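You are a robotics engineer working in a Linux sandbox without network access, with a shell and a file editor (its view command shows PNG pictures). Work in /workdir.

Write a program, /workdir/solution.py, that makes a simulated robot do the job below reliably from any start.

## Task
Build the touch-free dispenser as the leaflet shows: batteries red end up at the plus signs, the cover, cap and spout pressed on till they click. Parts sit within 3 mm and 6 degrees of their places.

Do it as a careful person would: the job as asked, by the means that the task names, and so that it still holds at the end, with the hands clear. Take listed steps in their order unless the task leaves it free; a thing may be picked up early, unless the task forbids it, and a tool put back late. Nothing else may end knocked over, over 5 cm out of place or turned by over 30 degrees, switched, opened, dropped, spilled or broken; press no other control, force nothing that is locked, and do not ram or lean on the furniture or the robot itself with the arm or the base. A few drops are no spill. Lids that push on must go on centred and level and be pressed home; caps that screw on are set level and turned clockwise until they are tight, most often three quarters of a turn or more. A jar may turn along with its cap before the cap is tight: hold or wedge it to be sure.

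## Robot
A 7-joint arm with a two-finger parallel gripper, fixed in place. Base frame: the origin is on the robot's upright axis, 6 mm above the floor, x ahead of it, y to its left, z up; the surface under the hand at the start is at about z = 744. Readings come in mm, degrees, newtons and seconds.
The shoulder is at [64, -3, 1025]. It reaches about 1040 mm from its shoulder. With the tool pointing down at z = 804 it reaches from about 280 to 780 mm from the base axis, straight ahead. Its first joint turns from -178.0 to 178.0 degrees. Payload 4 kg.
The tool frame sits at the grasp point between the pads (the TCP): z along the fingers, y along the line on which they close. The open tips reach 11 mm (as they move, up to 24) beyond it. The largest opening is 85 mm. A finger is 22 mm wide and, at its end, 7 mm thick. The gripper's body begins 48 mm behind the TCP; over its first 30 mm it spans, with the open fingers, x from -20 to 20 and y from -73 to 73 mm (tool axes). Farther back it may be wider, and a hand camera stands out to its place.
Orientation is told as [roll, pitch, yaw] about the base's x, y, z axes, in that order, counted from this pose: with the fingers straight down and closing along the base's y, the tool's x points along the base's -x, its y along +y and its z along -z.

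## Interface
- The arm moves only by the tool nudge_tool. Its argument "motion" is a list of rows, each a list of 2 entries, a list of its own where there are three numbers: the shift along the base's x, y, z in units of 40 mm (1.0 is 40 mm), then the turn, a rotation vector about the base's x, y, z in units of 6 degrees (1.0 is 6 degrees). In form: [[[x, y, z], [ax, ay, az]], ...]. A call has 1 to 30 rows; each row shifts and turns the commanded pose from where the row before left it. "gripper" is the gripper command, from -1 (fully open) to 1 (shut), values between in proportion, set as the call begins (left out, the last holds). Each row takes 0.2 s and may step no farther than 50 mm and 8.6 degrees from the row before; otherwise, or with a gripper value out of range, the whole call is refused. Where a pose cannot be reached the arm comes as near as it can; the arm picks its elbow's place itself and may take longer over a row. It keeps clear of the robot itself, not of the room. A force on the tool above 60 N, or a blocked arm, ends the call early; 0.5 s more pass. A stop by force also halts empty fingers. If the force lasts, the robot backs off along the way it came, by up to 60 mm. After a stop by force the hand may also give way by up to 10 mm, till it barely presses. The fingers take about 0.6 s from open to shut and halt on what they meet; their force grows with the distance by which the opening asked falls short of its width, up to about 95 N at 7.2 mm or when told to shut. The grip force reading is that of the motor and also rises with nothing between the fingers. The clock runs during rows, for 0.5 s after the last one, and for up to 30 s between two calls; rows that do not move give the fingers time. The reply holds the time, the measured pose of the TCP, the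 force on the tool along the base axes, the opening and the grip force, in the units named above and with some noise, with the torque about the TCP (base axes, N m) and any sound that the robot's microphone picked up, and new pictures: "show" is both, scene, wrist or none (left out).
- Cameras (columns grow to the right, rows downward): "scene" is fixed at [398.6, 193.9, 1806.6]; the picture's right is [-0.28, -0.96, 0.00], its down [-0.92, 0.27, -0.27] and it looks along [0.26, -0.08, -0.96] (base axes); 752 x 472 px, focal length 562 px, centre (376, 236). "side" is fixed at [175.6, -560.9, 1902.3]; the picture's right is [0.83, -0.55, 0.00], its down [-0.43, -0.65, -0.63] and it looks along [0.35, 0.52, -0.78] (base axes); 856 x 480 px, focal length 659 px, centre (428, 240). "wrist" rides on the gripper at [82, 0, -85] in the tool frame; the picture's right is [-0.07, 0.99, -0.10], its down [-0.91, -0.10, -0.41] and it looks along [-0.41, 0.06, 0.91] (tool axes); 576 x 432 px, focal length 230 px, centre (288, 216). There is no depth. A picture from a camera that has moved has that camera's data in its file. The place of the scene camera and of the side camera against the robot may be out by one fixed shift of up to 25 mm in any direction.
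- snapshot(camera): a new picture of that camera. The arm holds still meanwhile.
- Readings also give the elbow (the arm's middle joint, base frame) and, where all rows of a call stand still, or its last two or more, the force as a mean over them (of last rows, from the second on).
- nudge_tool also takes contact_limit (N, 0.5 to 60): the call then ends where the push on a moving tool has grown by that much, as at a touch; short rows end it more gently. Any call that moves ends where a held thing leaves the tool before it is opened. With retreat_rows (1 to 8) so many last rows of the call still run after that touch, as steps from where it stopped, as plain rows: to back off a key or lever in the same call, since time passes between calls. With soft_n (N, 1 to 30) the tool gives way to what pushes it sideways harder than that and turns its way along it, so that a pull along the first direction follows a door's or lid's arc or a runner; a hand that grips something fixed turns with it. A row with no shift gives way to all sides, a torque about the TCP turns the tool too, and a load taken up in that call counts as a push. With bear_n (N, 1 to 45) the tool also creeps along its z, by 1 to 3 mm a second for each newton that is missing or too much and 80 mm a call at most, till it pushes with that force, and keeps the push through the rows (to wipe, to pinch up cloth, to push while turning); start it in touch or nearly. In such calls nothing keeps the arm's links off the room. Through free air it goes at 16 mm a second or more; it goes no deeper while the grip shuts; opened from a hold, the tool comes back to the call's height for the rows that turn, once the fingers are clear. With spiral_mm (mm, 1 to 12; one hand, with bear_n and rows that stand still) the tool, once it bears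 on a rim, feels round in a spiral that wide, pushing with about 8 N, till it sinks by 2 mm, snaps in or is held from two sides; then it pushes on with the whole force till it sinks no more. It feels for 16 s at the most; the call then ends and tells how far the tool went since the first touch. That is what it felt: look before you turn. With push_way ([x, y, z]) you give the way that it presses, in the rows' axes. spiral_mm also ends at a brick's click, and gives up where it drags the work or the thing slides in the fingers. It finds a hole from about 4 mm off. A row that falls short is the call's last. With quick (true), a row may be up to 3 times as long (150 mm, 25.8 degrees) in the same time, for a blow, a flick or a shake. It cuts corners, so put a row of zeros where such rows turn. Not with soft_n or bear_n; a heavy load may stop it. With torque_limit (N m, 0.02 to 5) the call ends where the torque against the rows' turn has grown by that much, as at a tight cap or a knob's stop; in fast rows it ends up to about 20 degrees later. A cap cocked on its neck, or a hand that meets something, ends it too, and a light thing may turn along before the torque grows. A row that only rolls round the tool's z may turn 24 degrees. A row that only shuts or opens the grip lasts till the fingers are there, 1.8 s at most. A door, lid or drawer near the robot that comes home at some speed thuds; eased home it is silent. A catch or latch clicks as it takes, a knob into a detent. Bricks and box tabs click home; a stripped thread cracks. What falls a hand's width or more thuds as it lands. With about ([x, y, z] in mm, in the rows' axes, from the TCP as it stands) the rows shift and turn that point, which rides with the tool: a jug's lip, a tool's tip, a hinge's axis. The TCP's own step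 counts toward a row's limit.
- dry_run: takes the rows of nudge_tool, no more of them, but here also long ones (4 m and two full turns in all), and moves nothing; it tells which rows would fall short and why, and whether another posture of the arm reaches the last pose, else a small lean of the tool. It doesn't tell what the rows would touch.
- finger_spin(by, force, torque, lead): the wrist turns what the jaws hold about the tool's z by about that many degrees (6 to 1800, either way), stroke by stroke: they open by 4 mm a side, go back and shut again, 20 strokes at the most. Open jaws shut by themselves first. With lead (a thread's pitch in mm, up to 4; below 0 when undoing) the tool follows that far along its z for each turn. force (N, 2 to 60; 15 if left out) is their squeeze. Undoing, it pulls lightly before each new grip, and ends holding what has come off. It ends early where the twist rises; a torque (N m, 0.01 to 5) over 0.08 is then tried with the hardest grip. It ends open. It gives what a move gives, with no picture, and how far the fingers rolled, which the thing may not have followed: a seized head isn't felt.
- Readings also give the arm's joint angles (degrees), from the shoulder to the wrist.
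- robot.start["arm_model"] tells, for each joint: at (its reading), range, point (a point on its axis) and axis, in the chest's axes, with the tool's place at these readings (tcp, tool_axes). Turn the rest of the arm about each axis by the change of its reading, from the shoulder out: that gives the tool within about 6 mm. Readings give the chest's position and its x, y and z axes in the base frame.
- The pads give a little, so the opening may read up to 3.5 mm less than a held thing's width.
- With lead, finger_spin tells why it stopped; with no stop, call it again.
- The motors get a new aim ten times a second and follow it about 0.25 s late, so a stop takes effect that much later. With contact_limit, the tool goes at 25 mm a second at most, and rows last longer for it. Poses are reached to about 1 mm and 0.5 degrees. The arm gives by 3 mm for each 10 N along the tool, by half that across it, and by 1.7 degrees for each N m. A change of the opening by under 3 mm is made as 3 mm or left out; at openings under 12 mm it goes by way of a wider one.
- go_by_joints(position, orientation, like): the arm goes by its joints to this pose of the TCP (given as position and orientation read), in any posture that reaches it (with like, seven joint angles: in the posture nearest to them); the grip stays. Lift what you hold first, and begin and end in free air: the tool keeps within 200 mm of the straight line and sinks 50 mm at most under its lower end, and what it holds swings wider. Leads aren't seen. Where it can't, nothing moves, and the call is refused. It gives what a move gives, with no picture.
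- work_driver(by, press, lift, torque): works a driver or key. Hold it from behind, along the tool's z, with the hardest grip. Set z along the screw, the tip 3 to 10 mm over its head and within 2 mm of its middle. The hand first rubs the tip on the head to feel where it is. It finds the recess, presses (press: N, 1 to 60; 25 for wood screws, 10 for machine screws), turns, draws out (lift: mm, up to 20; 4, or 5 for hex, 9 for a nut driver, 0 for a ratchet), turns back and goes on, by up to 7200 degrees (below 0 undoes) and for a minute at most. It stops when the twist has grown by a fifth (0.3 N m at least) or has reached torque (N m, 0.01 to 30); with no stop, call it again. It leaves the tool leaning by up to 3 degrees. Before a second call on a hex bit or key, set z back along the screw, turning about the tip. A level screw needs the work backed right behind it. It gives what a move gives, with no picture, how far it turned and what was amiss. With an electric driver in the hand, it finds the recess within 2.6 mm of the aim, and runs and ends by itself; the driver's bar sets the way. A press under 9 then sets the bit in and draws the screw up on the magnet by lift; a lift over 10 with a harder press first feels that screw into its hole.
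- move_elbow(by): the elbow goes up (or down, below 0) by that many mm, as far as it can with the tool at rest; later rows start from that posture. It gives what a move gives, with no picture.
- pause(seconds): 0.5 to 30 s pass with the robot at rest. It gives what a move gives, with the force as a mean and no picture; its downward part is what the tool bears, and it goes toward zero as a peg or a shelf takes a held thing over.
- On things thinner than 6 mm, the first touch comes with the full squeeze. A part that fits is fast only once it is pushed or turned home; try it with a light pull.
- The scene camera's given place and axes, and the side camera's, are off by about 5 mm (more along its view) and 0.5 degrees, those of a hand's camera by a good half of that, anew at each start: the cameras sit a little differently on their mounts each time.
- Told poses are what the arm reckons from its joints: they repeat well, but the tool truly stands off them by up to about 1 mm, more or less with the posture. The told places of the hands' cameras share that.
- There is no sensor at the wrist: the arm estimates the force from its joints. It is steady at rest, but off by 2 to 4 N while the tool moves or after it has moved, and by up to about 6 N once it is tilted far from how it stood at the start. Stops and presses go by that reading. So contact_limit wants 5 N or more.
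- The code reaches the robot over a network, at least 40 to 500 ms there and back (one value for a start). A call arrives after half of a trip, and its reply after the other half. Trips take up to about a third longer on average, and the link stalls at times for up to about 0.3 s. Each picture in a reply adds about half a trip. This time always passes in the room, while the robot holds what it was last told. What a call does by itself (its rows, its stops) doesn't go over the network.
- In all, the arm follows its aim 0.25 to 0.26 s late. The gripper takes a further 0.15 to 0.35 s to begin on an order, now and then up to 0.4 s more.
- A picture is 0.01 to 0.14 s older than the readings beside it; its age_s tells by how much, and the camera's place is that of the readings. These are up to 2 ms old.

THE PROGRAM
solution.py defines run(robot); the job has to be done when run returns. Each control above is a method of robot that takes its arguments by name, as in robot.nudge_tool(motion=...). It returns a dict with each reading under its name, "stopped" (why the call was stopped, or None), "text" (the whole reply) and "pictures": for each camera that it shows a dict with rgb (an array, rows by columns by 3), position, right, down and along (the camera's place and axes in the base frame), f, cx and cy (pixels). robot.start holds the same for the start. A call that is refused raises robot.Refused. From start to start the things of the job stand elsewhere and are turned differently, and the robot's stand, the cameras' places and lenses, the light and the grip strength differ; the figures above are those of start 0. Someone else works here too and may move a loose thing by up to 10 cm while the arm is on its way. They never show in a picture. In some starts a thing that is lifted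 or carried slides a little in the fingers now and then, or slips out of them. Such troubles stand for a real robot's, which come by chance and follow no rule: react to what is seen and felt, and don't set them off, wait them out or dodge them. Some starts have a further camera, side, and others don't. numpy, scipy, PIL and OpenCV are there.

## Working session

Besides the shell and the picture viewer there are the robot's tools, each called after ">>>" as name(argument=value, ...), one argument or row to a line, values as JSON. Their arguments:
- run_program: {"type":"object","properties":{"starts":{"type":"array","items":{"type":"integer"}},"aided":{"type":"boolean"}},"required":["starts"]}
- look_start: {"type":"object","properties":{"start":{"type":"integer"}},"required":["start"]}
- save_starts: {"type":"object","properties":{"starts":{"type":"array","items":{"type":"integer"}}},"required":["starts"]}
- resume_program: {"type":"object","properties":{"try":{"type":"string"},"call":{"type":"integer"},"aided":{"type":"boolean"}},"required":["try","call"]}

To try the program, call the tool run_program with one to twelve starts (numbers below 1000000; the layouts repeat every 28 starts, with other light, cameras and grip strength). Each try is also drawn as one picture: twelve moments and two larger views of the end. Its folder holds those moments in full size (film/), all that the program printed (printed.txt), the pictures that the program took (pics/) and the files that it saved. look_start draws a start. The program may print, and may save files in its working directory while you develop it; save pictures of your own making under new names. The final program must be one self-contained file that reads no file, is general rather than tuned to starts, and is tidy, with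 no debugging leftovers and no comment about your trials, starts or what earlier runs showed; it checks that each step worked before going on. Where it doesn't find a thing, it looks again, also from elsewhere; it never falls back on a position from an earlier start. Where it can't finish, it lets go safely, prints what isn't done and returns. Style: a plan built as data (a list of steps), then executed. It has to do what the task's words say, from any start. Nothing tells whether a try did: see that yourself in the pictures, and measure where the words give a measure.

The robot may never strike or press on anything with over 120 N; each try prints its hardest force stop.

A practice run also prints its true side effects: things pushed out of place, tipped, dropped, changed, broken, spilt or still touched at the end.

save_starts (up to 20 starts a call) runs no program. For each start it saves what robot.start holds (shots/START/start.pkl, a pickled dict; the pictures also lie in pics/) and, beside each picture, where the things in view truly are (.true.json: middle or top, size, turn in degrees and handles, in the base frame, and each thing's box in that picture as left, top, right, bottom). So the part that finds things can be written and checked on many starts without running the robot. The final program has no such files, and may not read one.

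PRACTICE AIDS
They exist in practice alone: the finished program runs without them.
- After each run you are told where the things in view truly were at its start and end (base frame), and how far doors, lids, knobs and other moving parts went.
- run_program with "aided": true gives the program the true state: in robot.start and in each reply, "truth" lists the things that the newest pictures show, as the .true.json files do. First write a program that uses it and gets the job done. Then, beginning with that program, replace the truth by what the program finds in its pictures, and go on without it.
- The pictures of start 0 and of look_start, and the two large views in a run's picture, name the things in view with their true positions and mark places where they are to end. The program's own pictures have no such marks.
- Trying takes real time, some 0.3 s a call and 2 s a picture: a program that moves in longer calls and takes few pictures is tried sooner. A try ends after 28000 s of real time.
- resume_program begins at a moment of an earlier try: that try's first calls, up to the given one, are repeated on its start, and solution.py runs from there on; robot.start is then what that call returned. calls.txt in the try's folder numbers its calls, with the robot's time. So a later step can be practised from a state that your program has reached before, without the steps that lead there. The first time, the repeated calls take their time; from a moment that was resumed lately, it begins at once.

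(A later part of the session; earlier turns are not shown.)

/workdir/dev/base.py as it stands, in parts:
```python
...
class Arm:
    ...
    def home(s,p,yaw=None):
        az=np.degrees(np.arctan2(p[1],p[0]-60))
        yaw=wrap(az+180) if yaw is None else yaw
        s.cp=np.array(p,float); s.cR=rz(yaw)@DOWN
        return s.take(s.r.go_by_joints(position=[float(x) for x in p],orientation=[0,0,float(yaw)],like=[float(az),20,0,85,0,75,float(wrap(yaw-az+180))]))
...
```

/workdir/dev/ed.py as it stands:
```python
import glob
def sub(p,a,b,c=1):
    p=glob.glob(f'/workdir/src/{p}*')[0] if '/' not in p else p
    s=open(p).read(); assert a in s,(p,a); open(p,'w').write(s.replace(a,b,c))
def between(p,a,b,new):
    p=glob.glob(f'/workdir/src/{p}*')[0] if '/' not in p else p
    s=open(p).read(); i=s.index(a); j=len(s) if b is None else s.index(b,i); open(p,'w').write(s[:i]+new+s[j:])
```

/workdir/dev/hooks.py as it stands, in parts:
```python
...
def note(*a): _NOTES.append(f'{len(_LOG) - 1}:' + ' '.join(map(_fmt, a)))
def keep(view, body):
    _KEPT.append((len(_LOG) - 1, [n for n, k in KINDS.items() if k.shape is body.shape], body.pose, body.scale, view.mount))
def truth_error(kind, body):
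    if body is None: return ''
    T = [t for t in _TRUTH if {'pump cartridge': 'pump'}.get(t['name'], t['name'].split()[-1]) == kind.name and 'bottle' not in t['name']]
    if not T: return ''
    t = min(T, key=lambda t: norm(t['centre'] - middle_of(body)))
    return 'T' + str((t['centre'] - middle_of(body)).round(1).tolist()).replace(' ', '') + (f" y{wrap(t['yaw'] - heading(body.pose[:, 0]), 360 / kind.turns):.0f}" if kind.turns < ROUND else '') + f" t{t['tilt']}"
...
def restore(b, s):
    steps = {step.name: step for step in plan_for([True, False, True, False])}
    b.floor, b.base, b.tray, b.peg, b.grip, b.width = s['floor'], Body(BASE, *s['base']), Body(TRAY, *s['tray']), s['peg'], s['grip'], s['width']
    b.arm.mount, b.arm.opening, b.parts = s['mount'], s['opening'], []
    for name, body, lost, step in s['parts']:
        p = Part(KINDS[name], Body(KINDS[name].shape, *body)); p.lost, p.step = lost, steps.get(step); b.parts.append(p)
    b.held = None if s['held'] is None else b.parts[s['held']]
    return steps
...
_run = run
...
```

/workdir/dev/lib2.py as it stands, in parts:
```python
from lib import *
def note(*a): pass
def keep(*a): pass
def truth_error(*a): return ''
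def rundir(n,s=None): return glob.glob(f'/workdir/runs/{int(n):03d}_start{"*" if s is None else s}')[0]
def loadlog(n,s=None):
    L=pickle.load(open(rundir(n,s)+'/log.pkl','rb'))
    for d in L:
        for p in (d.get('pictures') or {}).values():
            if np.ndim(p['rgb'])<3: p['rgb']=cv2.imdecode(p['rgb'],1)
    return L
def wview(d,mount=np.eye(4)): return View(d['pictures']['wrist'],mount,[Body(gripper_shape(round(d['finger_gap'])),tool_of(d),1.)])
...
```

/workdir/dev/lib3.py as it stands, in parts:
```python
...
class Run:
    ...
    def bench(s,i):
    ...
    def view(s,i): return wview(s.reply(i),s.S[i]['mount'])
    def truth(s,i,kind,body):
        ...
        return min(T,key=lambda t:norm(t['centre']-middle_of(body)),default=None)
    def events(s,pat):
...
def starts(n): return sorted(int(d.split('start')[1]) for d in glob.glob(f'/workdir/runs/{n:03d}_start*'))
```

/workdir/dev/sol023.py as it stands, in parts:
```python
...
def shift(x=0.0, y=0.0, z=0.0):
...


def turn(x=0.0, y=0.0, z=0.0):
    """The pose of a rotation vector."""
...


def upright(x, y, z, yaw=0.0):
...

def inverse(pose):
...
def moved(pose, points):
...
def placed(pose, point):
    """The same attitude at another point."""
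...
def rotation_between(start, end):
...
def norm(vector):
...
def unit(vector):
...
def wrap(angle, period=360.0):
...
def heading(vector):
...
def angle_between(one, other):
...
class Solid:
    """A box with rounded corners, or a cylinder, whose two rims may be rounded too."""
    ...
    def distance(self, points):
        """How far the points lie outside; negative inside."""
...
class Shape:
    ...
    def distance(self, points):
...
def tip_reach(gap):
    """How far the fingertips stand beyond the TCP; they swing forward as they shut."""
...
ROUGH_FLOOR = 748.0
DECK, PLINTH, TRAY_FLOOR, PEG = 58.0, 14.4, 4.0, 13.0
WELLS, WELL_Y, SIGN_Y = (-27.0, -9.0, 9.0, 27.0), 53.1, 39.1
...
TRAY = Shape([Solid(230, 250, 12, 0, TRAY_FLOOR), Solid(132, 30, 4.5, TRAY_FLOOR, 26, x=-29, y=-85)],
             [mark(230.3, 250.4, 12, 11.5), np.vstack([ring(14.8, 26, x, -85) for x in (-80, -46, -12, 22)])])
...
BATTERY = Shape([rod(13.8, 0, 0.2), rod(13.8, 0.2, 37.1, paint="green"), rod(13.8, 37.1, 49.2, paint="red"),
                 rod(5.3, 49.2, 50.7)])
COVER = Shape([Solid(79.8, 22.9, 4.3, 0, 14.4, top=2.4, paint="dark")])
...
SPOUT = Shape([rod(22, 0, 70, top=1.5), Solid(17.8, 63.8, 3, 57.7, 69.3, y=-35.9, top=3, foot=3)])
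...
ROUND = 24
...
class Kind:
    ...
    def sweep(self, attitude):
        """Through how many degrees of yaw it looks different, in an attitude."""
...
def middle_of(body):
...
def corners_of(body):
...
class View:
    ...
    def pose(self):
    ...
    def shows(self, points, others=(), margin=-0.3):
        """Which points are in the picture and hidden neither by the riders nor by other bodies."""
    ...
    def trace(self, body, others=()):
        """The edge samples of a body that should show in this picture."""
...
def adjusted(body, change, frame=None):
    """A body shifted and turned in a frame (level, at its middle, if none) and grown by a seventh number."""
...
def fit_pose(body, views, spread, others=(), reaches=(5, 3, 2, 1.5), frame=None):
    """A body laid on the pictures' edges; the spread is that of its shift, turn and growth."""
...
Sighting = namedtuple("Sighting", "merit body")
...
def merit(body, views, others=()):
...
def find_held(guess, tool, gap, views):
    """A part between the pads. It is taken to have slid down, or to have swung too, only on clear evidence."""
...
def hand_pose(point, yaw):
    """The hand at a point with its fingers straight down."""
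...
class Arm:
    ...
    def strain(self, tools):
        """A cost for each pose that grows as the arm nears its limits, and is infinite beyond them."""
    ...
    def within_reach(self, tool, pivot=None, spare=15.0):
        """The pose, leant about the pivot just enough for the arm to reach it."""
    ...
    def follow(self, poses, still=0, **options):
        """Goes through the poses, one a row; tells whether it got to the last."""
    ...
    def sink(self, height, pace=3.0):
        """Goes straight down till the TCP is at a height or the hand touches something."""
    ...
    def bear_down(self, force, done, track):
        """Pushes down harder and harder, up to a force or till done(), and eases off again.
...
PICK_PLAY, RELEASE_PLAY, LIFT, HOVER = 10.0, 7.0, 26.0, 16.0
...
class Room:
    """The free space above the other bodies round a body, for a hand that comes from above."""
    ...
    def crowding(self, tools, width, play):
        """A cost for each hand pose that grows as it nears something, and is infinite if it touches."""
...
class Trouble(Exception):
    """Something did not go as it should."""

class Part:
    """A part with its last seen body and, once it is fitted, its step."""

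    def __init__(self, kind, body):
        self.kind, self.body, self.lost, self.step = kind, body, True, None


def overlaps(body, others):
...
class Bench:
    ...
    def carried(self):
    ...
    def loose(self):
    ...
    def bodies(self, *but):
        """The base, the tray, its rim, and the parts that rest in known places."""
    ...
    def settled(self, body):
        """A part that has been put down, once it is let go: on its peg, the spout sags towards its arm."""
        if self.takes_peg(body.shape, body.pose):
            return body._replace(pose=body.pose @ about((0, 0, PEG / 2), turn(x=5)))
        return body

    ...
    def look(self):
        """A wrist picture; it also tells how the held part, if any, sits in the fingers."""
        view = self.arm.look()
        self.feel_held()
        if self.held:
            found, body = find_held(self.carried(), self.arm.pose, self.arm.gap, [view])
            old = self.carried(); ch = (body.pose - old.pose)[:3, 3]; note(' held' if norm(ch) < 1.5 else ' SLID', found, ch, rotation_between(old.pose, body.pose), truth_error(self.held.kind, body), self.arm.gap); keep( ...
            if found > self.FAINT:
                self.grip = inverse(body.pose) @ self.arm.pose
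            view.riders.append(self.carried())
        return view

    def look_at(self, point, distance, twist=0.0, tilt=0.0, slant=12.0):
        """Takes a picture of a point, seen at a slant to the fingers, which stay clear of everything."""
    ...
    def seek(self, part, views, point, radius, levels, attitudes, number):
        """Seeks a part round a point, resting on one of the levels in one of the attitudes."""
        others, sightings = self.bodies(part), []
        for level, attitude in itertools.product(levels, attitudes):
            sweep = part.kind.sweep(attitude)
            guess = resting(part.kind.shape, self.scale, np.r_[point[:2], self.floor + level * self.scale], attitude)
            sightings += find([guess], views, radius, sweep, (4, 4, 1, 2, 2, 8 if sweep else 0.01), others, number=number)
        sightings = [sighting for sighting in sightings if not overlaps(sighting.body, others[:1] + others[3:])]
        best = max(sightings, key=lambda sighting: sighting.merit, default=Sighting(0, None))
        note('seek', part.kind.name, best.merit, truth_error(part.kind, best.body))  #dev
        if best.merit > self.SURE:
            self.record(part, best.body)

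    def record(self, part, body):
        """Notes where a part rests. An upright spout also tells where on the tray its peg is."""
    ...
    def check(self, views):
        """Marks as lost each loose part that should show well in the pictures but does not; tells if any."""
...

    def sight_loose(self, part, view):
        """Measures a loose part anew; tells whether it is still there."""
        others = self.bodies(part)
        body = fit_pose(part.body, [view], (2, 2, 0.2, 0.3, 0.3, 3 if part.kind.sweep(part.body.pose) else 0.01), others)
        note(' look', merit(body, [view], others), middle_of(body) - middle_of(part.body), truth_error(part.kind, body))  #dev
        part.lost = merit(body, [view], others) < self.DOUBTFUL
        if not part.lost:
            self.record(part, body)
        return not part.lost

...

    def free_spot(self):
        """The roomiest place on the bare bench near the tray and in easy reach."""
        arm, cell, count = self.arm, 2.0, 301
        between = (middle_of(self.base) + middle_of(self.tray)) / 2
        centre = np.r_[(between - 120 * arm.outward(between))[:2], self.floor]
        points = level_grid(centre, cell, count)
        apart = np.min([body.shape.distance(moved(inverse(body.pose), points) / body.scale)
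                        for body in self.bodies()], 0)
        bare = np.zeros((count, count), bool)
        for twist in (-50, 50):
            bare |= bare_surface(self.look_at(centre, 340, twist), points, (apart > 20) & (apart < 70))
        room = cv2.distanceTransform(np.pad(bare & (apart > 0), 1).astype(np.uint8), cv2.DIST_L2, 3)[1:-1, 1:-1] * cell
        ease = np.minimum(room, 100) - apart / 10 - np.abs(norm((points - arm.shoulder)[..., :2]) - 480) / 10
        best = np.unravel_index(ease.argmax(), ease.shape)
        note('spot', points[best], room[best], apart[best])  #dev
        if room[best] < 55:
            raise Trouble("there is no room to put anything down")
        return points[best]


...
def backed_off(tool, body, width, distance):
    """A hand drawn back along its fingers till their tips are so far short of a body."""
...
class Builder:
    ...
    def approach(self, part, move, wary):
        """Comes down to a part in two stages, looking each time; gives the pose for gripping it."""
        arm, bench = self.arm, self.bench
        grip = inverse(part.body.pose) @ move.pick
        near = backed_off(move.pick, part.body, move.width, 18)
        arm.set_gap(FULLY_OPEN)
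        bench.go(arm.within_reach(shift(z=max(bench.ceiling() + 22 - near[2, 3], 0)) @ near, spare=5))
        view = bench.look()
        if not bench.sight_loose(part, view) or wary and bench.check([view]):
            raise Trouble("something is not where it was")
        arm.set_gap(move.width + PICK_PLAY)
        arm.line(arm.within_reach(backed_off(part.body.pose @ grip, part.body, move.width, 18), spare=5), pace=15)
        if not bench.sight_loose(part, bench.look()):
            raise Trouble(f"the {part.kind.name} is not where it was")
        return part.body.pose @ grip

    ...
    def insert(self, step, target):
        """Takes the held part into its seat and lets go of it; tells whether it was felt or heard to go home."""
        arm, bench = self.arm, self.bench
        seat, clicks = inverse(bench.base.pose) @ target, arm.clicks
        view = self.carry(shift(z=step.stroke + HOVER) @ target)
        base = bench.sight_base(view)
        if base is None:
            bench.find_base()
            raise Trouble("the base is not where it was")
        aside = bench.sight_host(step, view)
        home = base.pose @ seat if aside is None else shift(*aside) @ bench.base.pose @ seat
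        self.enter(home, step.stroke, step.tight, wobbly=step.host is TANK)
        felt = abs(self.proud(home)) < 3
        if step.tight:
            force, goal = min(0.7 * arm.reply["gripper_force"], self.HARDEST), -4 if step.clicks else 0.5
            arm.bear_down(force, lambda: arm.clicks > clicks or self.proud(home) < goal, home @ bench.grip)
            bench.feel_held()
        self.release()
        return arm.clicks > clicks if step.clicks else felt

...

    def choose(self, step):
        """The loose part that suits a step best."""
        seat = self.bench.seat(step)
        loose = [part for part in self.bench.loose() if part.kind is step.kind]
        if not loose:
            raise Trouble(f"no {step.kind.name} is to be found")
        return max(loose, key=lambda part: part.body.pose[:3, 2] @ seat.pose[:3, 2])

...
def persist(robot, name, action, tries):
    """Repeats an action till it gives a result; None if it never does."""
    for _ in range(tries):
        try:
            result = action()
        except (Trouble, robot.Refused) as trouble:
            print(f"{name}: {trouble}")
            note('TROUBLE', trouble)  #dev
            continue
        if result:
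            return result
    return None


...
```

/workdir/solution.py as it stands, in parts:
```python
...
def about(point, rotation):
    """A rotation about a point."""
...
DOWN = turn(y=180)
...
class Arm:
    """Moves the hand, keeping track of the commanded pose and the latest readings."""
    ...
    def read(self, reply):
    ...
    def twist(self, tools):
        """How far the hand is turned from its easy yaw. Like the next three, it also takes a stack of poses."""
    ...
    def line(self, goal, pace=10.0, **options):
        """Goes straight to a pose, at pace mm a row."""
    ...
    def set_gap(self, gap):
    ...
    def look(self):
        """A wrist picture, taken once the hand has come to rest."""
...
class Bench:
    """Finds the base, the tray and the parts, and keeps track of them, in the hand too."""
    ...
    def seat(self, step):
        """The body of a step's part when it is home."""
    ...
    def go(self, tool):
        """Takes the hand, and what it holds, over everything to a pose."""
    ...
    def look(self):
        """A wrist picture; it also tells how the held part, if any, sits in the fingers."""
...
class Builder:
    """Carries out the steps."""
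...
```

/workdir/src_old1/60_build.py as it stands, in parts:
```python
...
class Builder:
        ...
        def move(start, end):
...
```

```bash
cd /workdir && export OMP_NUM_THREADS=1 PYTHONPATH=$PYTHONPATH:dev && cat > dev/f3.py <<'E'
from lib3 import *
import collections
def find_held2(guess, tool, gap, views, dside=0.12, droll=0.08):
    skin = moved(inverse(tool) @ guess.pose, np.vstack([solid.skin for solid in guess.shape.solids]) * guess.scale)
    contact = skin[np.argsort(Solid(22, gap, 0, -15, tip_reach(gap)).distance(skin).clip(0) - abs(skin[:, 1]))[:12]]
    down = unit(np.cross(tool[:3, 1], np.cross((0, 0, -1), tool[:3, 1])))
    pads = shift(*moved(tool, contact.mean(0) * (1, 0, 1)))
    pads[:3, :3] = np.c_[np.cross(tool[:3, 1], down), tool[:3, 1], down]
    firm = np.array([0.2, 0.3, 0.5, 0.3, 0.3, 0.5])
    body = fit_pose(guess, views, firm, reaches=(2, 1.5), frame=pads)
    best = Sighting(merit(body, views), body)
    slips = [((0, 0, slide, 0, swing, 0), 0.45 if swing else 0.1) for swing in (0, -6, 6, -14, 14) for slide in np.arange(-7.5, 22, 3)]
    slips += [((side, 0, 0, 0, 0, 0), dside) for side in (-3,3)] + [((0, 0, 0, 0, 0, roll), droll) for roll in (-4, 4, -9, 9)]
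    for slip, doubt in slips:
        if best.merit < 1 - doubt:
            body = fit_pose(adjusted(guess, slip, pads), views, np.where(slip, 2.5, firm), reaches=(4, 2.5, 1.5), frame=pads)
            best = max(best, Sighting(merit(body, views) - doubt, body), key=lambda sighting: sighting.merit)
    return best
R=collections.defaultdict(lambda:collections.defaultdict(list)); rng=np.random.default_rng(0)
for s in starts(23)[int(sys.argv[1])::2]:
    r=Run(23,s)
    for i,kind,step,l in r.events(r' held | SLID '):
        be=r.bench(i); g=be.carried(); V=[r.view(i)]; T=r.truth(i,kind,g); tool=be.arm.pose
        if T is None: continue
        side=unit(np.cross(tool[:3,1],(0,0,1))); sg=rng.choice([-1,1])
        alt={'old':find_held(g,tool,be.arm.gap,V),'new':find_held2(g,tool,be.arm.gap,V),'inj':find_held2(g._replace(pose=shift(*3*sg*side)@g.pose),tool,be.arm.gap,V)}
        if kind.shape is SPOUT: alt['roll']=find_held2(g._replace(pose=g.pose@turn(z=5*sg)),tool,be.arm.gap,V)
        for k,x in alt.items():
            e=T['centre']-middle_of(x.body); R[kind.name][k].append((e@side,e[2],wrap(T['yaw']-heading(x.body.pose[:,0]),360/kind.turns)*(kind.turns<9),x.merit,s,i))
pickle.dump({k:dict(v) for k,v in R.items()},open(f'/tmp/f3_{sys.argv[1]}.pkl','wb'))
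E
cat > dev/f3b.py <<'E'
import pickle,numpy as np
np.set_printoptions(precision=2,suppress=True)
A,B=(pickle.load(open(f'/tmp/f3_{i}.pkl','rb')) for i in (0,1))
for k in A:
    for m in A[k]:
        v=np.array(A[k][m]+B[k][m]); print('%-8s %-4s'%(k,m),'rms',np.sqrt((v[:,:3]**2).mean(0)),'max',abs(v[:,:3]).max(0),'merit %.2f %.2f'%(v[:,3].mean(),v[:,3].min()),['%d:%d'%tuple(x[4:]) for x in v if abs(x[0])>1.9 or abs(x[2])>2.5][:6])
E
python dev/f3.py 0 & python dev/f3.py 1; wait; python dev/f3b.py
```

```text
Traceback (most recent call last):
  File "/workdir/dev/f3.py", line 23, in <module>
    be=r.bench(i); g=be.carried(); V=[r.view(i)]; T=r.truth(i,kind,g); tool=be.arm.pose
                                      ~~~~~~^^^
  File "/workdir/dev/lib3.py", line 15, in view
    def view(s,i): return wview(s.reply(i),s.S[i]['mount'])
                          ~~~~~^^^^^^^^^^^^^^^^^^^^^^^^^^^^
  File "/workdir/dev/lib2.py", line 12, in wview
    def wview(d,mount=np.eye(4)): return View(d['pictures']['wrist'],mount,[Body(gripper_shape(round(d['finger_gap'])),tool_of(d),1.)])
                                              ~~~~~~~~~~~~~^^^^^^^^^
KeyError: 'wrist'
Traceback (most recent call last):
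  File "/workdir/dev/f3.py", line 23, in <module>
    be=r.bench(i); g=be.carried(); V=[r.view(i)]; T=r.truth(i,kind,g); tool=be.arm.pose
                                      ~~~~~~^^^
  File "/workdir/dev/lib3.py", line 15, in view
    def view(s,i): return wview(s.reply(i),s.S[i]['mount'])
                          ~~~~~^^^^^^^^^^^^^^^^^^^^^^^^^^^^
  File "/workdir/dev/lib2.py", line 12, in wview
    def wview(d,mount=np.eye(4)): return View(d['pictures']['wrist'],mount,[Body(gripper_shape(round(d['finger_gap'])),tool_of(d),1.)])
                                              ~~~~~~~~~~~~~^^^^^^^^^
KeyError: 'wrist'
Traceback (most recent call last):
  File "/workdir/dev/f3b.py", line 3, in <module>
    A,B=(pickle.load(open(f'/tmp/f3_{i}.pkl','rb')) for i in (0,1))
    ^^^
  File "/workdir/dev/f3b.py", line 3, in <genexpr>
    A,B=(pickle.load(open(f'/tmp/f3_{i}.pkl','rb')) for i in (0,1))
                     ~~~~^^^^^^^^^^^^^^^^^^^^^^^^^
FileNotFoundError: [Errno 2] No such file or directory: '/tmp/f3_0.pkl'
```

```bash
cd /workdir && export OMP_NUM_THREADS=1 PYTHONPATH=$PYTHONPATH:dev && sed -i "s/r' held | SLID '/r': held |: SLID '/" dev/f3.py; python dev/f3.py 0 & python dev/f3.py 1; wait; python dev/f3b.py
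```

```text
battery  old  rms [0.72 1.01 0.  ] max [1.91 3.21 0.  ] merit 0.84 0.66 ['20:69']
battery  new  rms [0.72 1.02 0.  ] max [1.91 3.27 0.  ] merit 0.85 0.66 ['20:69']
battery  inj  rms [1.51 2.44 0.  ] max [4.19 8.43 0.  ] merit 0.75 0.52 ['3:94', '10:50', '10:87', '14:92', '20:48', '9:74']
cover    old  rms [1.09 0.91 0.24] max [2.52 1.64 0.56] merit 0.80 0.64 ['20:109']
cover    new  rms [0.87 0.93 0.24] max [1.56 1.64 0.56] merit 0.81 0.64 []
cover    inj  rms [0.97 0.9  0.22] max [2.1  1.66 0.5 ] merit 0.75 0.62 ['12:110']
pump     old  rms [0.6  1.17 0.4 ] max [1.03 3.08 0.9 ] merit 0.79 0.66 []
pump     new  rms [0.6  1.13 0.4 ] max [1.03 3.08 0.9 ] merit 0.79 0.66 []
pump     inj  rms [1.59 1.8  1.45] max [3.74 5.36 3.48] merit 0.67 0.57 ['3:152', '18:140', '9:135', '19:134']
grille   old  rms [0.66 0.58 0.5 ] max [1.42 1.37 1.36] merit 0.79 0.40 []
grille   new  rms [0.66 0.67 0.49] max [1.42 1.37 1.36] merit 0.79 0.40 []
grille   inj  rms [1.57 1.18 0.48] max [3.49 4.19 1.35] merit 0.69 0.34 ['14:158', '20:257', '9:175', '12:173']
tank     old  rms [0.69 0.89 0.32] max [1.69 1.6  0.55] merit 0.79 0.70 []
tank     new  rms [0.7  0.91 0.32] max [1.69 1.7  0.55] merit 0.79 0.71 []
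tank     inj  rms [0.55 0.73 0.31] max [1.08 1.32 0.56] merit 0.68 0.60 []
strainer old  rms [0.72 0.78 0.  ] max [1.31 1.45 0.  ] merit 0.85 0.79 []
strainer new  rms [0.73 0.76 0.  ] max [1.31 1.45 0.  ] merit 0.85 0.81 []
strainer inj  rms [0.77 0.73 0.  ] max [1.37 1.52 0.  ] merit 0.75 0.70 []
cap      old  rms [0.52 0.65 0.  ] max [0.91 1.08 0.  ] merit 0.84 0.65 []
cap      new  rms [0.49 0.58 0.  ] max [0.91 1.08 0.  ] merit 0.85 0.72 []
cap      inj  rms [0.48 0.55 0.  ] max [0.86 1.05 0.  ] merit 0.76 0.59 []
spout    old  rms [0.87 0.99 1.66] max [2.31 1.95 5.52] merit 0.77 0.47 ['14:240', '4:403']
spout    new  rms [0.87 0.83 0.48] max [2.31 1.73 0.96] merit 0.79 0.61 ['14:240']
spout    inj  rms [2.4  5.38 0.4 ] max [ 5.31 18.51  0.69] merit 0.70 0.53 ['3:280', '6:242', '14:240', '4:403']
spout    roll rms [0.88 0.87 2.14] max [2.31 1.74 5.35] merit 0.70 0.53 ['14:240', '20:343', '22:276']
```

```bash
cd /workdir && cat > dev/resume.py <<'E'


def resumed(robot, run, call):
    d = f'/workdir/runs/{run}'
    first = _pickle.loads(_FIRST)
    for p in first['pictures'].values(): p['rgb'] = np.zeros((10, 10, 3), np.uint8)
    now = robot.start; robot.start = first
    bench = Bench(Arm(robot)); bench.arm.read(now); bench.arm.aim = bench.arm.pose
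    steps = restore(bench, _pickle.loads(_STATE))
    return bench, Builder(bench), steps
def tr(name):
    return [(t['centre'], t['yaw'], t['tilt']) for t in _TRUTH if name in t['name'] and 'bottle' not in t['name']]
E
cat > dev/rs.py <<'E'
import sys,pickle,glob
run,call,test=sys.argv[1:4]
L=pickle.load(open(f'runs/{run}/log.pkl','rb')); S=pickle.load(open(f'runs/{run}/states.pkl','rb'))
f=L[0]
for p in f['pictures'].values(): p['rgb']=None
s=''.join(open(x).read() for x in sorted(glob.glob('src/*.py'))+['dev/hooks.py','dev/resume.py'])
s+=f'\n_FIRST={pickle.dumps(f)!r}\n_STATE={pickle.dumps(S[min(int(call)+1,max(S))])!r}\n'+open(test).read()+f'\ndef _run(robot): test(robot,*resumed(robot,"{run}",{call}))\n'
open('solution.py','w').write(s)
E
cat > dev/t1.py <<'E'
def test(robot,bench,builder,steps):
    arm=bench.arm; seat=bench.seat(steps['spout']); body=seat.pose@turn(z=-7)
    tool=body@shift(0,-35,63*bench.scale+19)@turn(z=-90)@DOWN
    if abs(arm.twist(tool))>90: tool=tool@turn(z=180)
    arm.set_gap(35); bench.go(shift(z=25)@tool); arm.line(tool,5,contact_limit=7); arm.set_gap(10); bench.look(); print(tr('spout'),tr('base'),arm.gap)
    for k in range(3):
        arm.line(about(seat.pose[:3,3],turn(z=3))@arm.aim,still=2); bench.look(); print(tr('spout'),tr('pump c'),tr('base'),arm.force)
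    arm.set_gap(35); arm.line(shift(z=40)@arm.aim); bench.look(); print(tr('spout'),tr('base'))
E
python dev/rs.py 023_start12 305 dev/t1.py
```

```text
(no output)
```

>>> resume_program(
  try="023_start12",
  call=305,
  aided=true,
)

```text
start 12: the program ran to its end; ended at 656 s after 14 calls; force stops 0; side effects: none; picture: runs/024_start12/film.png
truly, at the start (base frame, mm): dispenser base middle [639.0, 129.0, 789.0], turned -95.0 degrees; battery middle [508.0, 419.0, 789.0], turned 23.0 degrees; battery middle [513.0, 384.0, 789.0], turned 68.0 degrees; battery middle [519.0, 348.0, 789.0], turned 103.0 degrees; battery middle [524.0, 312.0, 789.0], turned 81.0 degrees; drip grille middle [674.0, 345.0, 771.0], turned 156.0 degrees; pump cartridge middle [585.0, 326.0, 801.0], turned 71.0 degrees; soap tank middle [674.0, 440.0, 815.0], turned -164.0 degrees; tank strainer middle [537.0, 244.0, 783.0], turned -175.0 degrees; battery cover middle [588.0, 409.0, 770.0], turned 158.0 degrees; tank cap middle [596.0, 271.0, 776.0], turned 118.0 degrees; dispenser spout middle [690.0, 275.0, 798.0], turned -81.0 degrees; jar lid middle [594.0, -114.0, 787.0], turned 31.0 degrees; bottle cap middle [611.0, -228.0, 839.0], turned -95.0 degrees; travel jar middle [594.0, -114.0, 774.0], turned 31.0 degrees; medium travel bottle middle [611.0, -228.0, 801.0], turned -95.0 degrees
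truly, at the end (base frame, mm): dispenser base middle [639.0, 125.0, 789.0], turned -92.0 degrees; battery middle [732.0, 131.0, 804.0], turned 139.0 degrees; battery middle [731.0, 93.0, 804.0], turned 164.0 degrees; battery middle [733.0, 150.0, 804.0], turned 131.0 degrees; battery middle [732.0, 113.0, 804.0], turned -131.0 degrees; drip grille middle [565.0, 128.0, 773.0], turned -92.0 degrees; pump cartridge middle [626.0, 126.0, 820.0], turned -90.0 degrees; soap tank middle [681.0, 124.0, 847.0], turned -93.0 degrees; tank strainer middle [681.0, 124.0, 888.0], turned -26.0 degrees; battery cover middle [732.0, 122.0, 827.0], turned -92.0 degrees; tank cap middle [681.0, 124.0, 899.0], turned -109.0 degrees; dispenser spout middle [598.0, 130.0, 882.0], turned -98.0 degrees; dosing cup middle [773.0, -11.0, 782.0], turned -74.0 degrees; dispenser parts tray middle [610.0, 349.0, 772.0], turned -81.0 degrees; jar lid middle [594.0, -114.0, 787.0], turned 31.0 degrees; travel jar middle [594.0, -114.0, 774.0], turned 31.0 degrees
truly, parts that move: white spray button slides from 0 (shut) to 5 (open) mm: -0 at the start, -0 to -0 on the way, -0 at the end; blue spray button slides from 0 (shut) to 5 (open) mm: -0 at the start, -0 to -0 on the way, -0 at the end
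[([599.0, 136.0, 882.0], -102.0, 0)] [([639.0, 129.0, 789.0], -95.0, 0)] 19.2
[([598.0, 135.0, 882.0], -100.0, 0)] [([626.0, 130.0, 820.0], -92.0, 0)] [([639.0, 129.0, 789.0], -95.0, 0)] [-0.5  -0.82  0.4 ]
[([598.0, 132.0, 882.0], -98.0, 0)] [([626.0, 128.0, 820.0], -91.0, 0)] [([639.0, 127.0, 789.0], -93.0, 0)] [-1.57 -0.38 -0.23]
[([598.0, 129.0, 882.0], -97.0, 0)] [([626.0, 126.0, 820.0], -89.0, 0)] [([639.0, 125.0, 789.0], -92.0, 0)] [-1.55 -2.4  -0.19]
[([598.0, 130.0, 882.0], -98.0, 0)] [([639.0, 125.0, 789.0], -92.0, 0)]
```

```bash
cd /workdir && export OMP_NUM_THREADS=1 PYTHONPATH=$PYTHONPATH:dev && cp -r src src_023 && python - <<'E'
from ed import *
between('35','def find_held',None,'''def explain(guess, views, others, frame, spread, mishaps):
    """The sighting that explains the pictures best: a body as guessed, within the spread, or after a mishap.

    A mishap is a shift and a turn in the frame, paired with the doubt that the evidence for it must outweigh.
    """
    body = fit_pose(guess, views, spread, others, (2.5, 1.5), frame)
    best = Sighting(merit(body, views, others), body)
    for change, doubt in mishaps:
        if best.merit < 0.95 - doubt:
            body = fit_pose(adjusted(guess, change, frame), views, np.where(change, 2.5, spread), others,
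                            (4, 2.5, 1.5), frame)
            best = max(best, Sighting(merit(body, views, others) - doubt, body), key=lambda sighting: sighting.merit)
    return best


def find_held(guess, tool, gap, view):
    """A part between the pads, where it may have slid, swung or rolled."""
    skin = moved(inverse(tool) @ guess.pose, np.vstack([solid.skin for solid in guess.shape.solids]) * guess.scale)
    contact = skin[np.argsort(Solid(22, gap, 0, -15, tip_reach(gap)).distance(skin).clip(0) - abs(skin[:, 1]))[:12]]
    down = unit(np.cross(tool[:3, 1], np.cross((0, 0, -1), tool[:3, 1])))
    pads = shift(*moved(tool, contact.mean(0) * (1, 0, 1)))
    pads[:3, :3] = np.c_[np.cross(tool[:3, 1], down), tool[:3, 1], down]
    mishaps = [((0, 0, slide, 0, swing, 0), 0.45 if swing else 0.1)
               for swing in (0, -6, 6, -14, 14) for slide in np.arange(-7.5, 22, 3)]
    mishaps += [((aside, 0, 0, 0, 0, 0), 0.12) for aside in (-3, 3)]
    mishaps += [((0, 0, 0, 0, 0, roll), 0.08) for roll in (-4, 4, -9, 9)]
    return explain(guess, [view], (), pads, (0.2, 0.3, 0.5, 0.3, 0.3, 0.5), mishaps)


def find_seated(seat, stroke, views, others, doubt):
    """A part in its seat, where it may stand proud, aside, turned or askew."""
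    mouth = upright(*seat.pose[:2, 3], corners_of(seat)[:, 2].min() + stroke, heading(seat.pose[:, 0]))
    changes = [(0, 0, proud, *lean, 0) for lean in itertools.product((0, -5, 5), repeat=2)
               for proud in np.arange(0, stroke, 4) if proud > stroke - 15 or not any(lean)]
    if seat.shape is COVER:
        changes += [(*aside, 0, 0, 0, 0) for aside in itertools.product((0, -3, 3), (0, -2, 2))]
    mishaps = [(change, doubt + 0.05 * any(change[3:5])) for change in changes if any(change)]
    if seat.shape is SPOUT:
        mishaps += [((0, 0, 0, sag, 0, yaw), doubt - 0.08) for sag in (SAG, 0) for yaw in (-2, 2, -6, 6, -10, 10)]
    return explain(seat, views, others, mouth, (0.5, 0.5, 0.7, 1, 1, 1), sorted(mishaps, key=lambda mishap: mishap[1]))
''')
sub('25','DECK, PLINTH, TRAY_FLOOR, PEG = 58.0, 14.4, 4.0, 13.0','DECK, PLINTH, TRAY_FLOOR, PEG, SAG = 58.0, 14.4, 4.0, 13.0, 5.5')
sub('50','turn(x=5)','turn(x=SAG)')
sub('50','self.arm.gap, [view])','self.arm.gap, view)')
between('50','    def sight_loose','    def free_spot','''    def sight_loose(self, part, views):
        """Measures a loose part anew. It is lost if the last picture should show it but does not."""
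        others, slack = self.bodies(part), 2 / len(views)
        spread = (slack, slack, 0.4 * len(views) - 0.2, 0.3, 0.3, 3 if part.kind.sweep(part.body.pose) else 0.01)
        body, view = fit_pose(part.body, views, spread, others, (2 + 1.5 * slack, 3, 2, 1.5)), views[-1]
        edges = moved(body.pose, view.trace(body).points * body.scale)
        hidden = view.shows(edges, others).sum() <= len(edges) / 2
        note(' look', merit(body, [view], others), middle_of(body) - middle_of(part.body), truth_error(part.kind, body), 'HIDDEN' * int(hidden))  #dev
        if merit(body, [view], others) > self.DOUBTFUL:
            self.record(part, body)
        elif not hidden:
            part.lost = True
            raise Trouble(f"the {part.kind.name} is not where it was")

    def sight_seated(self, part, step, felt):
        """A part as it shows in its seat, seen from three more sides unless all is well; None if it does not show.

        Less evidence will do for its being home if it was felt or heard to go home.
        """
        seat, others = self.seat(step), self.bodies(part)
        credit = 0.2 * felt
        found, body = find_seated(seat, step.stroke, [self.look()], others, 0.08 + credit)
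        note(' seated', found, middle_of(body) - middle_of(seat), rotation_between(seat.pose, body.pose), truth_error(part.kind, seat), felt)  #dev
        if found + credit > self.SURE and self.is_home(body, step) and (felt or not step.clicks):
            return body
        top = np.r_[seat.pose[:2, 3], corners_of(seat)[:, 2].max()]
        views = [self.look_at(top, 190, twist, slant=25) for twist in (-80, 0, 80)]
        found, body = find_seated(seat, step.stroke, views, others, 0.08 + credit)
        keep(views[-1], body); note(' seated', found, middle_of(body) - middle_of(seat), rotation_between(seat.pose, body.pose), truth_error(part.kind, seat), felt)  #dev
        return body if found + credit > self.SURE - 0.1 else None

    def turned(self, body, step):
        """By how many degrees a body is turned in its seat."""
        return abs(rotation_between(self.seat(step).pose, body.pose)[2]) if step.kind.turns < ROUND else 0.0

    def is_home(self, body, step):
        seat = self.seat(step)
        return (norm((body.pose - seat.pose)[:3, 3]) < 2.2 and self.turned(body, step) < 5.5
                and angle_between(body.pose[:3, 2], seat.pose[:3, 2]) < 4)

''')
sub('50','''        sightings = [sighting for sighting in sightings if not overlaps(sighting.body, others[:1] + others[3:])]
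''','''        solid = [other for other in others if not (other.shape is TRAY and part.kind.shape is BATTERY)]
        sightings = [sighting for sighting in sightings if not overlaps(sighting.body, solid)]
''')
between('60','''        view = bench.look()
        if not bench.sight_loose''','''        return part.body.pose @ grip''','''        far = bench.look()
        bench.sight_loose(part, [far])
        if wary and bench.check([far]):
            raise Trouble(f"something near the {part.kind.name} is not where it was")
        arm.set_gap(move.width + PICK_PLAY)
        arm.line(arm.within_reach(backed_off(part.body.pose @ grip, part.body, move.width, 18), spare=5), pace=15)
        bench.sight_loose(part, [far, bench.look()])
''')
E
cat > dev/f4.py <<'E'
from lib3 import *
import collections
for s in starts(23)[int(sys.argv[1])::2]:
    r=Run(23,s); last=-9; o=[]
    for i,kind,step,l in r.events(r': seated '):
        be=r.bench(i); st=r.steps[step]; seat=be.seat(st)
        p=min((p for p in be.loose() if p.kind is kind),key=lambda p:norm(middle_of(p.body)-middle_of(seat)))
        idx=[j for j in range(last+1,i+1) if r.L[j]['pictures']] if i-last<9 else [i]; last=i
        t=time.process_time(); m,b=find_seated(seat,st.stroke,[r.view(j) for j in idx],be.bodies(p),0.08); t=time.process_time()-t
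        T=r.truth(i,kind,seat)
        if kind.shape is SPOUT or not be.is_home(b,st) or m<.66: print(s,i,kind.name,len(idx),'%.2f'%m,(b.pose-seat.pose)[:3,3].round(1),'t%.1f y%.1f'%(angle_between(b.pose[:3,2],seat.pose[:3,2]),rotation_between(seat.pose,b.pose)[2]),l[l.index('T['):],'%.0fs'%t)
E
python dev/f4.py 0 > /tmp/a & python dev/f4.py 1; wait; cat /tmp/a
```

```text
4 419 spout 1 0.85 [1.  0.1 0.4] t5.5 y4.3 T[-1.3,-2.1,-1.4] y4 t6 0s
4 425 spout 3 0.87 [1.3 0.4 0.4] t5.6 y4.2 T[-1.3,-2.1,-1.4] y4 t6 1s
4 440 spout 1 0.84 [ 0.2  0.1 -0.1] t0.7 y4.6 T[1.7,-2.1,-0.4] y4 t0 0s
4 446 spout 3 0.81 [ 0.4  0.2 -0.7] t0.6 y4.6 T[1.7,-2.1,-0.4] y4 t0 3s
9 61 battery 1 0.82 [-0.9 -0.4  2.8] t0.9 y0.0 T[-1.3,1.3,0.1] t180 0s
9 263 spout 1 0.84 [ 0.4 -0.1 -0.8] t0.9 y0.2 T[1.0,0.3,0.5] y-0 t0 0s
12 278 spout 1 0.91 [ 0.7 -0.1  1.1] t5.4 y-3.4 T[-2.8,2.1,-0.7] y-3 t6 0s
12 284 spout 3 0.80 [ 1.1 -0.1  0.6] t5.8 y-3.4 T[-2.8,2.1,-0.7] y-3 t6 3s
12 299 spout 1 0.77 [ 0.4  0.2 -0.2] t0.4 y-7.5 T[1.2,4.1,0.3] y-7 t0 1s
12 305 spout 3 0.81 [ 0.6  0.  -1. ] t0.5 y-7.6 T[1.2,4.1,0.3] y-7 t0 3s
17 272 spout 1 0.88 [ 0.4 -0.1 -0.8] t0.2 y0.3 T[0.6,-1.0,-0.3] y0 t0 0s
19 157 pump 1 0.85 [-0.1  0.1 15.3] t0.9 y-0.2 T[0.5,-0.2,14.8] y0 t0 0s
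19 163 pump 3 0.82 [ 0.2  0.1 15.4] t0.8 y-0.0 T[0.5,-0.2,14.8] y0 t0 1s
19 321 spout 1 0.92 [ 0.2 -0.  -0.4] t0.1 y-0.1 T[0.6,-0.5,-0.9] y-1 t0 0s
22 285 spout 1 0.81 [-0.2  0.1 -0.4] t0.4 y0.1 T[-0.1,0.1,0.3] y1 t0 1s
3 172 pump 1 0.78 [-0.1  0.2  4. ] t0.5 y0.5 T[0.7,-0.5,4.2] y0 t0 1s
3 296 spout 1 0.75 [ 0.1 -0.2 -0.5] t0.8 y-0.9 T[0.1,-0.1,0.1] y0 t0 1s
6 252 spout 1 0.76 [ 0.1  0.4 -0.6] t0.2 y-0.6 T[0.2,-0.1,-0.2] y-1 t0 1s
10 96 battery 1 0.50 [ 0.   0.2 -0.4] t0.1 y0.0 T[0.9,1.0,0.2] t180 1s
10 295 spout 1 0.90 [ 0.6 -0.3  1.3] t5.6 y0.1 T[-2.9,1.4,-1.0] y0 t6 0s
10 309 spout 1 0.84 [ 0.3  0.2 -0.2] t0.2 y-0.1 T[1.1,0.4,1.0] y-1 t0 0s
14 99 battery 1 0.51 [ 0.1  0.2 -0.2] t0.2 y-0.0 T[1.2,1.0,0.0] t180 1s
14 251 spout 1 0.90 [ 0.2 -0.2 -0.5] t0.3 y-0.3 T[1.1,1.0,-0.2] y-1 t0 0s
18 149 pump 1 0.86 [-0.1  0.1 28.1] t0.7 y0.4 T[0.8,-0.5,29.4] y-0 t0 0s
18 155 pump 3 0.82 [-0.   0.3 28.9] t1.0 y0.3 T[0.8,-0.5,29.4] y-0 t0 1s
18 292 spout 1 0.77 [ 1.1 -0.  -0.1] t5.7 y-0.7 T[0.4,0.3,0.4] y-1 t1 1s
20 129 cover 1 0.91 [-4.   0.4  0.1] t1.0 y0.0 T[-2.6,0.8,1.2] y0 t0 0s
20 147 cover 1 0.90 [-3.3  0.7  1.1] t1.8 y-0.0 T[-2.6,0.8,1.2] y0 t0 0s
20 356 spout 1 0.84 [-0.2  0.4 -0.6] t0.5 y0.3 T[1.0,0.6,1.1] y0 t0 0s
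```

```bash
cd /workdir && export OMP_NUM_THREADS=1 PYTHONPATH=$PYTHONPATH:dev && python dev/st.py 23 pump 3 18 19; grep -n "def press" -A48 src/60_build.py | head -5
```

```text
-- 3
140:== pump pump 0.39 True lean 0.31 w 30.38 t 328.10
150: lift [1.10 -0.60 -1.80]
152: held 0.66 [0.13 -0.19 -1.22] [-0.20 0.00 0.00] T[0.7,-0.3,1.1] y-0 t0 30.50
-0.57 0.57] -0.57 -0.33] 1.24 0.26] -0.04 -0.27] 157: in 25.36 of 34.51 True [0.80 -1.90 -1.40] 1
  push  (0.0 0.0 0.0|-0 -2 3) (0.1 0.1 0.0|-1 -0 7) (0.1 0.3 -2.2|-1 0 8) (0.3 0.4 -5.2|-0 0 8) (0.2 0.2 -8.1|-0 0 8) (0.8 -0.4 -13.2|0 -2 4) (0.6 -0.3 -13.5|0 -2 7) (0.7 -0.1 -17.1|1 -2 7) (0.9 0.0 -20.1|0 -2 8) (0.7 0.0 -23.2|0 -2 8) (0.7 0.2 -25.9|2 -3 8)
172: seated 0.77 [-0.41 0.27 0.90] [-0.38 -0.48 0.07] T[0.7,-0.5,4.2] y0 t0
176:spot [221.52 -445.73 755.73] 100.50 109.67
-- 18
128:== pump pump 0.43 True lean 0.25 w 30.90 t 290.90
138: lift [1.10 0.30 -1.40]
140: held 0.78 [-0.26 -0.15 0.02] [-0.01 0.20 -0.05] T[-0.8,-0.9,-0.2] y-0 t0 31.20
0.07 0.19] 142: in 32.72 of 35.09 True [1.00 0.10 0.00] 1
143: SPIRAL 29.32 None [0.84 0.10 6.93] [1.03 -0.09]
  push  (0.0 0.0 0.0|-1 3 9) (0.0 0.0 -0.1|-2 3 14)
149: seated 0.87 [0.42 -0.20 28.93] [0.55 1.00 0.36] T[0.8,-0.5,29.4] y-0 t0
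155: seated 0.81 [0.31 -0.18 28.74] [0.76 0.64 0.34] T[0.8,-0.5,29.4] y-0 t0
159: PRESS 28.79 [0.71 -0.64 28.71]
  push  (0.0 0.0 0.0|1 -1 4) (-0.2 0.0 0.0|2 -1 8) (-0.1 0.2 -0.1|1 -1 13) (-0.2 1.1 -0.3|1 -1 16) (-0.3 1.6 -1.4|-0 -0 20) (-0.7 1.2 -1.8|-1 2 24) (-0.1 1.0 -2.1|-1 1 28) (0.0 0.9 -2.1|-0 0 32) (-0.4 0.0 -4.6|1 0 32) (-0.9 0.8 -7.7|3 0 32) (-0.6 0.6 -10.3|2 0 32) (-0.6 0.8 -13.5|3 0 32) (-1.1 0.7 -16.4|3 -0 32) (-1.7 0.1 -19.5|2 0 32) (-1.6 0.6 -22.8|2 1 32) (-1.4 0.7 -25.3|1 0 33) (-0.7 1.0 -28.5|1 1 32) (-0.7 1.0 -28.9|1 2 36) (-0.8 1.0 -28.9|-1 1 41) (-1.0 0.5 -29.2|-2 0 47) (-0.9 0.5 -29.2|-4 0 51) (-1.0 0.5 -29.3|-4 1 56)
184: seated 0.87 [-0.11 -0.13 -0.26] [0.29 0.06 -0.17] T[-0.2,-0.5,0.4] y-0 t1
-- 19
121:== pump pump 1.10 True lean 0.66 w 29.68 t 273.80
131: lift [1.90 0.40 -1.90]
134: held 0.74 [-0.38 -0.19 -0.01] [-0.04 0.04 -0.23] T[-0.2,0.3,-3.1] y0 t1 29.40
0.41 0.15] 0.51 0.35] 0.51 0.35] -0.39 0.55] 140: in 32.46 of 33.71 True [0.60 -0.60 0.10] 1
141: SPIRAL 30.06 None [-0.16 -0.90 6.80] [-1.08 -0.20]
  push  (0.0 0.0 0.0|3 -1 10) (0.2 -0.1 -0.1|1 1 13) (0.5 -0.1 -0.1|-0 1 17) (0.5 -0.2 -0.6|-1 2 21) (0.8 -0.7 -2.4|-1 1 24) (0.9 -0.5 -2.5|-2 1 27) (0.9 -0.4 -2.5|-3 3 32) (0.7 -0.5 -2.9|-3 3 35) (1.2 -0.5 -4.1|-2 2 36) (1.6 -0.3 -7.1|-2 1 36) (1.5 0.0 -8.8|-2 1 36) (1.5 0.0 -12.5|-1 1 37)
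157: seated 0.84 [0.16 0.07 14.40] [0.21 0.73 -0.31] T[0.5,-0.2,14.8] y0 t0
163: seated 0.82 [0.41 -0.26 15.30] [0.75 0.36 0.03] T[0.5,-0.2,14.8] y0 t0
167: PRESS 14.45 [0.63 -0.71 15.33]
  push  (0.0 0.0 0.0|-1 -0 6) (0.0 0.2 0.0|-2 1 9) (0.0 0.2 0.0|-3 1 13) (0.0 0.1 0.0|-2 2 17) (0.1 0.0 0.0|-3 3 21) (0.4 -0.1 -0.1|-3 2 24) (0.6 -0.1 -0.4|-3 1 28) (0.6 -0.1 -0.4|-3 3 32) (0.6 -0.1 -0.5|-2 1 34) (0.8 -0.2 -1.8|-2 1 36) (0.6 0.0 -4.4|-1 2 36) (-0.7 0.3 -8.5|0 0 34) (0.1 0.3 -11.1|-1 1 36) (0.8 0.4 -13.7|-3 2 37) (0.5 0.8 -15.7|-2 0 38) (0.4 0.8 -15.7|-2 1 42) (0.5 0.8 -15.8|-2 2 45) (0.2 0.7 -15.9|-3 3 49) (-0.1 0.3 -15.9|-3 5 53)
189: seated 0.89 [0.30 0.04 0.09] [0.04 0.24 0.21] T[0.5,-0.2,-0.2] y0 t0
193:spot [440.22 -292.98 749.37] 75.07 79.17
232:    def press(self, part, step, body):
233-        """Presses a part, seen as this body, into its seat with the fingertips."""
234-        arm, bench, seat = self.arm, self.bench, self.bench.seat(step)
235-        gap, clicks = part.kind.mouth * bench.scale, arm.clicks
236-        crown = (0, 0, seat.shape.height * seat.scale if seat.pose[2, 2] > 0 else 0)
```

```bash
cd /workdir && export OMP_NUM_THREADS=1 PYTHONPATH=$PYTHONPATH:dev && python - <<'E'
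from ed import *
between('60','    def press(self','    def choose(self','''    def set_tips_on(self, part, step, body):
        """Rests the fingertips on a part, seen as this body in its seat, and tips it upright if it leans.

        Gives the hand's pose for when the part is home.
        """
        arm, bench, seat = self.arm, self.bench, self.bench.seat(step)
        gap = part.kind.mouth * bench.scale
        crown = (0, 0, seat.shape.height * seat.scale if seat.pose[2, 2] > 0 else 0)
        top, goal = moved(body.pose, crown), moved(seat.pose, crown)
        lean = rotation_between(seat.pose, body.pose) * (1, 1, 0)
        askew = shift(*top - goal) @ about(goal, turn(*lean))
        above = top + (0, 0, 20)
        tools = shift(z=-20) @ np.array(
            [arm.within_reach(about(above, turn(*lean)) @ hand_pose(above + (0, 0, tip_reach(gap)), yaw), above, 25)
             for yaw in range(0, 360, 15)])
        homes, room = inverse(askew) @ tools, Room(seat, bench.floor, bench.bodies(part))
        best = (arm.strain(tools) + room.crowding(homes, gap + 3, 0).clip(0, 50)).argmin()
        tool, home = tools[best], arm.within_reach(homes[best], goal, spare=5)
        arm.set_gap(gap)
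        bench.go(shift(z=20) @ tool)
        arm.sink(tool[2, 3] - 4)
        note(' PRESS', arm.pose[2, 3] - home[2, 3], top - goal, lean)  #dev
        if norm(lean) > 3:
            arm.line(shift(z=-3) @ arm.aim)
            arm.line(placed(home, np.r_[home[:2, 3], arm.aim[2, 3]]), pace=1)
        return home

    def press(self, part, step, body):
        """Presses a part into its seat with the fingertips; tells whether it was felt or heard to go home."""
        arm, clicks = self.arm, self.arm.clicks
        home = self.set_tips_on(part, step, body)
        arm.bear_down(self.HARDEST if step.tight else self.FIRM,
                      lambda: arm.clicks > clicks or arm.pose[2, 3] < home[2, 3] - 5, home)
        felt = arm.clicks > clicks if step.clicks else abs(arm.pose[2, 3] - home[2, 3]) < 2
        arm.line(shift(z=20) @ arm.aim)
        return felt

    def confirm(self, part, step, felt):
        """Makes sure that a part is home, pressing on it if need be.

        A catch counts only once it is heard. It holds the part as it stands, so a turned one is not pressed.
        """
        bench = self.bench
        body = bench.sight_seated(part, step, felt)
        home = felt if step.tight else bench.is_home(body, step)
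        if not home and (felt if body is None else not step.clicks or bench.turned(body, step) < 3):
            felt = self.press(part, step, body or bench.seat(step))
            body = bench.sight_seated(part, step, felt)
            home = felt or not step.clicks and bench.is_home(body, step)
        if not home:
            part.body, part.lost = body or part.body, body is None
            jammed = body and step.tight and not step.clicks
            raise (Impasse if jammed else Trouble)(f"the {part.kind.name} is not in its place")
        if step.clicks and not bench.is_home(body, step):
            print(f"{step.name}: it has clicked, but does not look square in its place")
        part.step = step

''')
sub('60','''        felt = abs(self.proud(home)) < 3
        if step.tight:''','''        felt = abs(self.proud(home)) < 2
        if step.tight:''')
sub('60','return arm.clicks > clicks if step.clicks else felt','return arm.clicks > clicks if step.tight else felt')
sub('60','''            note('TROUBLE', trouble)  #dev
            continue
''','''            note('TROUBLE', trouble)  #dev
            if isinstance(trouble, Impasse):
                break
            continue
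''')
sub('50','''

class Part:''','''

class Impasse(Trouble):
    """Trouble that another try would make worse."""


class Part:''')
sub('50','''        return (norm((body.pose - seat.pose)[:3, 3]) < 2.2 and''','''        return (body is not None and norm((body.pose - seat.pose)[:3, 3]) < 2.2 and''')
E
cat > dev/t2.py <<'E'
def test(robot,bench,builder,steps):
    arm=bench.arm; step=steps['spout']; part=[p for p in bench.parts if p.kind is step.kind][0]; seat=bench.seat(step)
    def y(): arm.follow([],still=1,show='wrist'); t=tr('spout')[0]; return '%.0f/%d'%(t[1]-heading(seat.pose[:,0]),t[2])
    for k in range(7):
        body=bench.sight_seated(part,step,False); o=['%.1f'%rotation_between(seat.pose,body.pose)[2],y()]
        home=builder.set_tips_on(part,step,body); o+=[y(),'F%.0f'%arm.force[2]]
        arm.bear_down(16,lambda:False,home); o.append(y())
        arm.line(shift(z=20)@arm.aim); print(*o)
E
python dev/rs.py 023_start12 278 dev/t2.py
```

```text
(no output)
```

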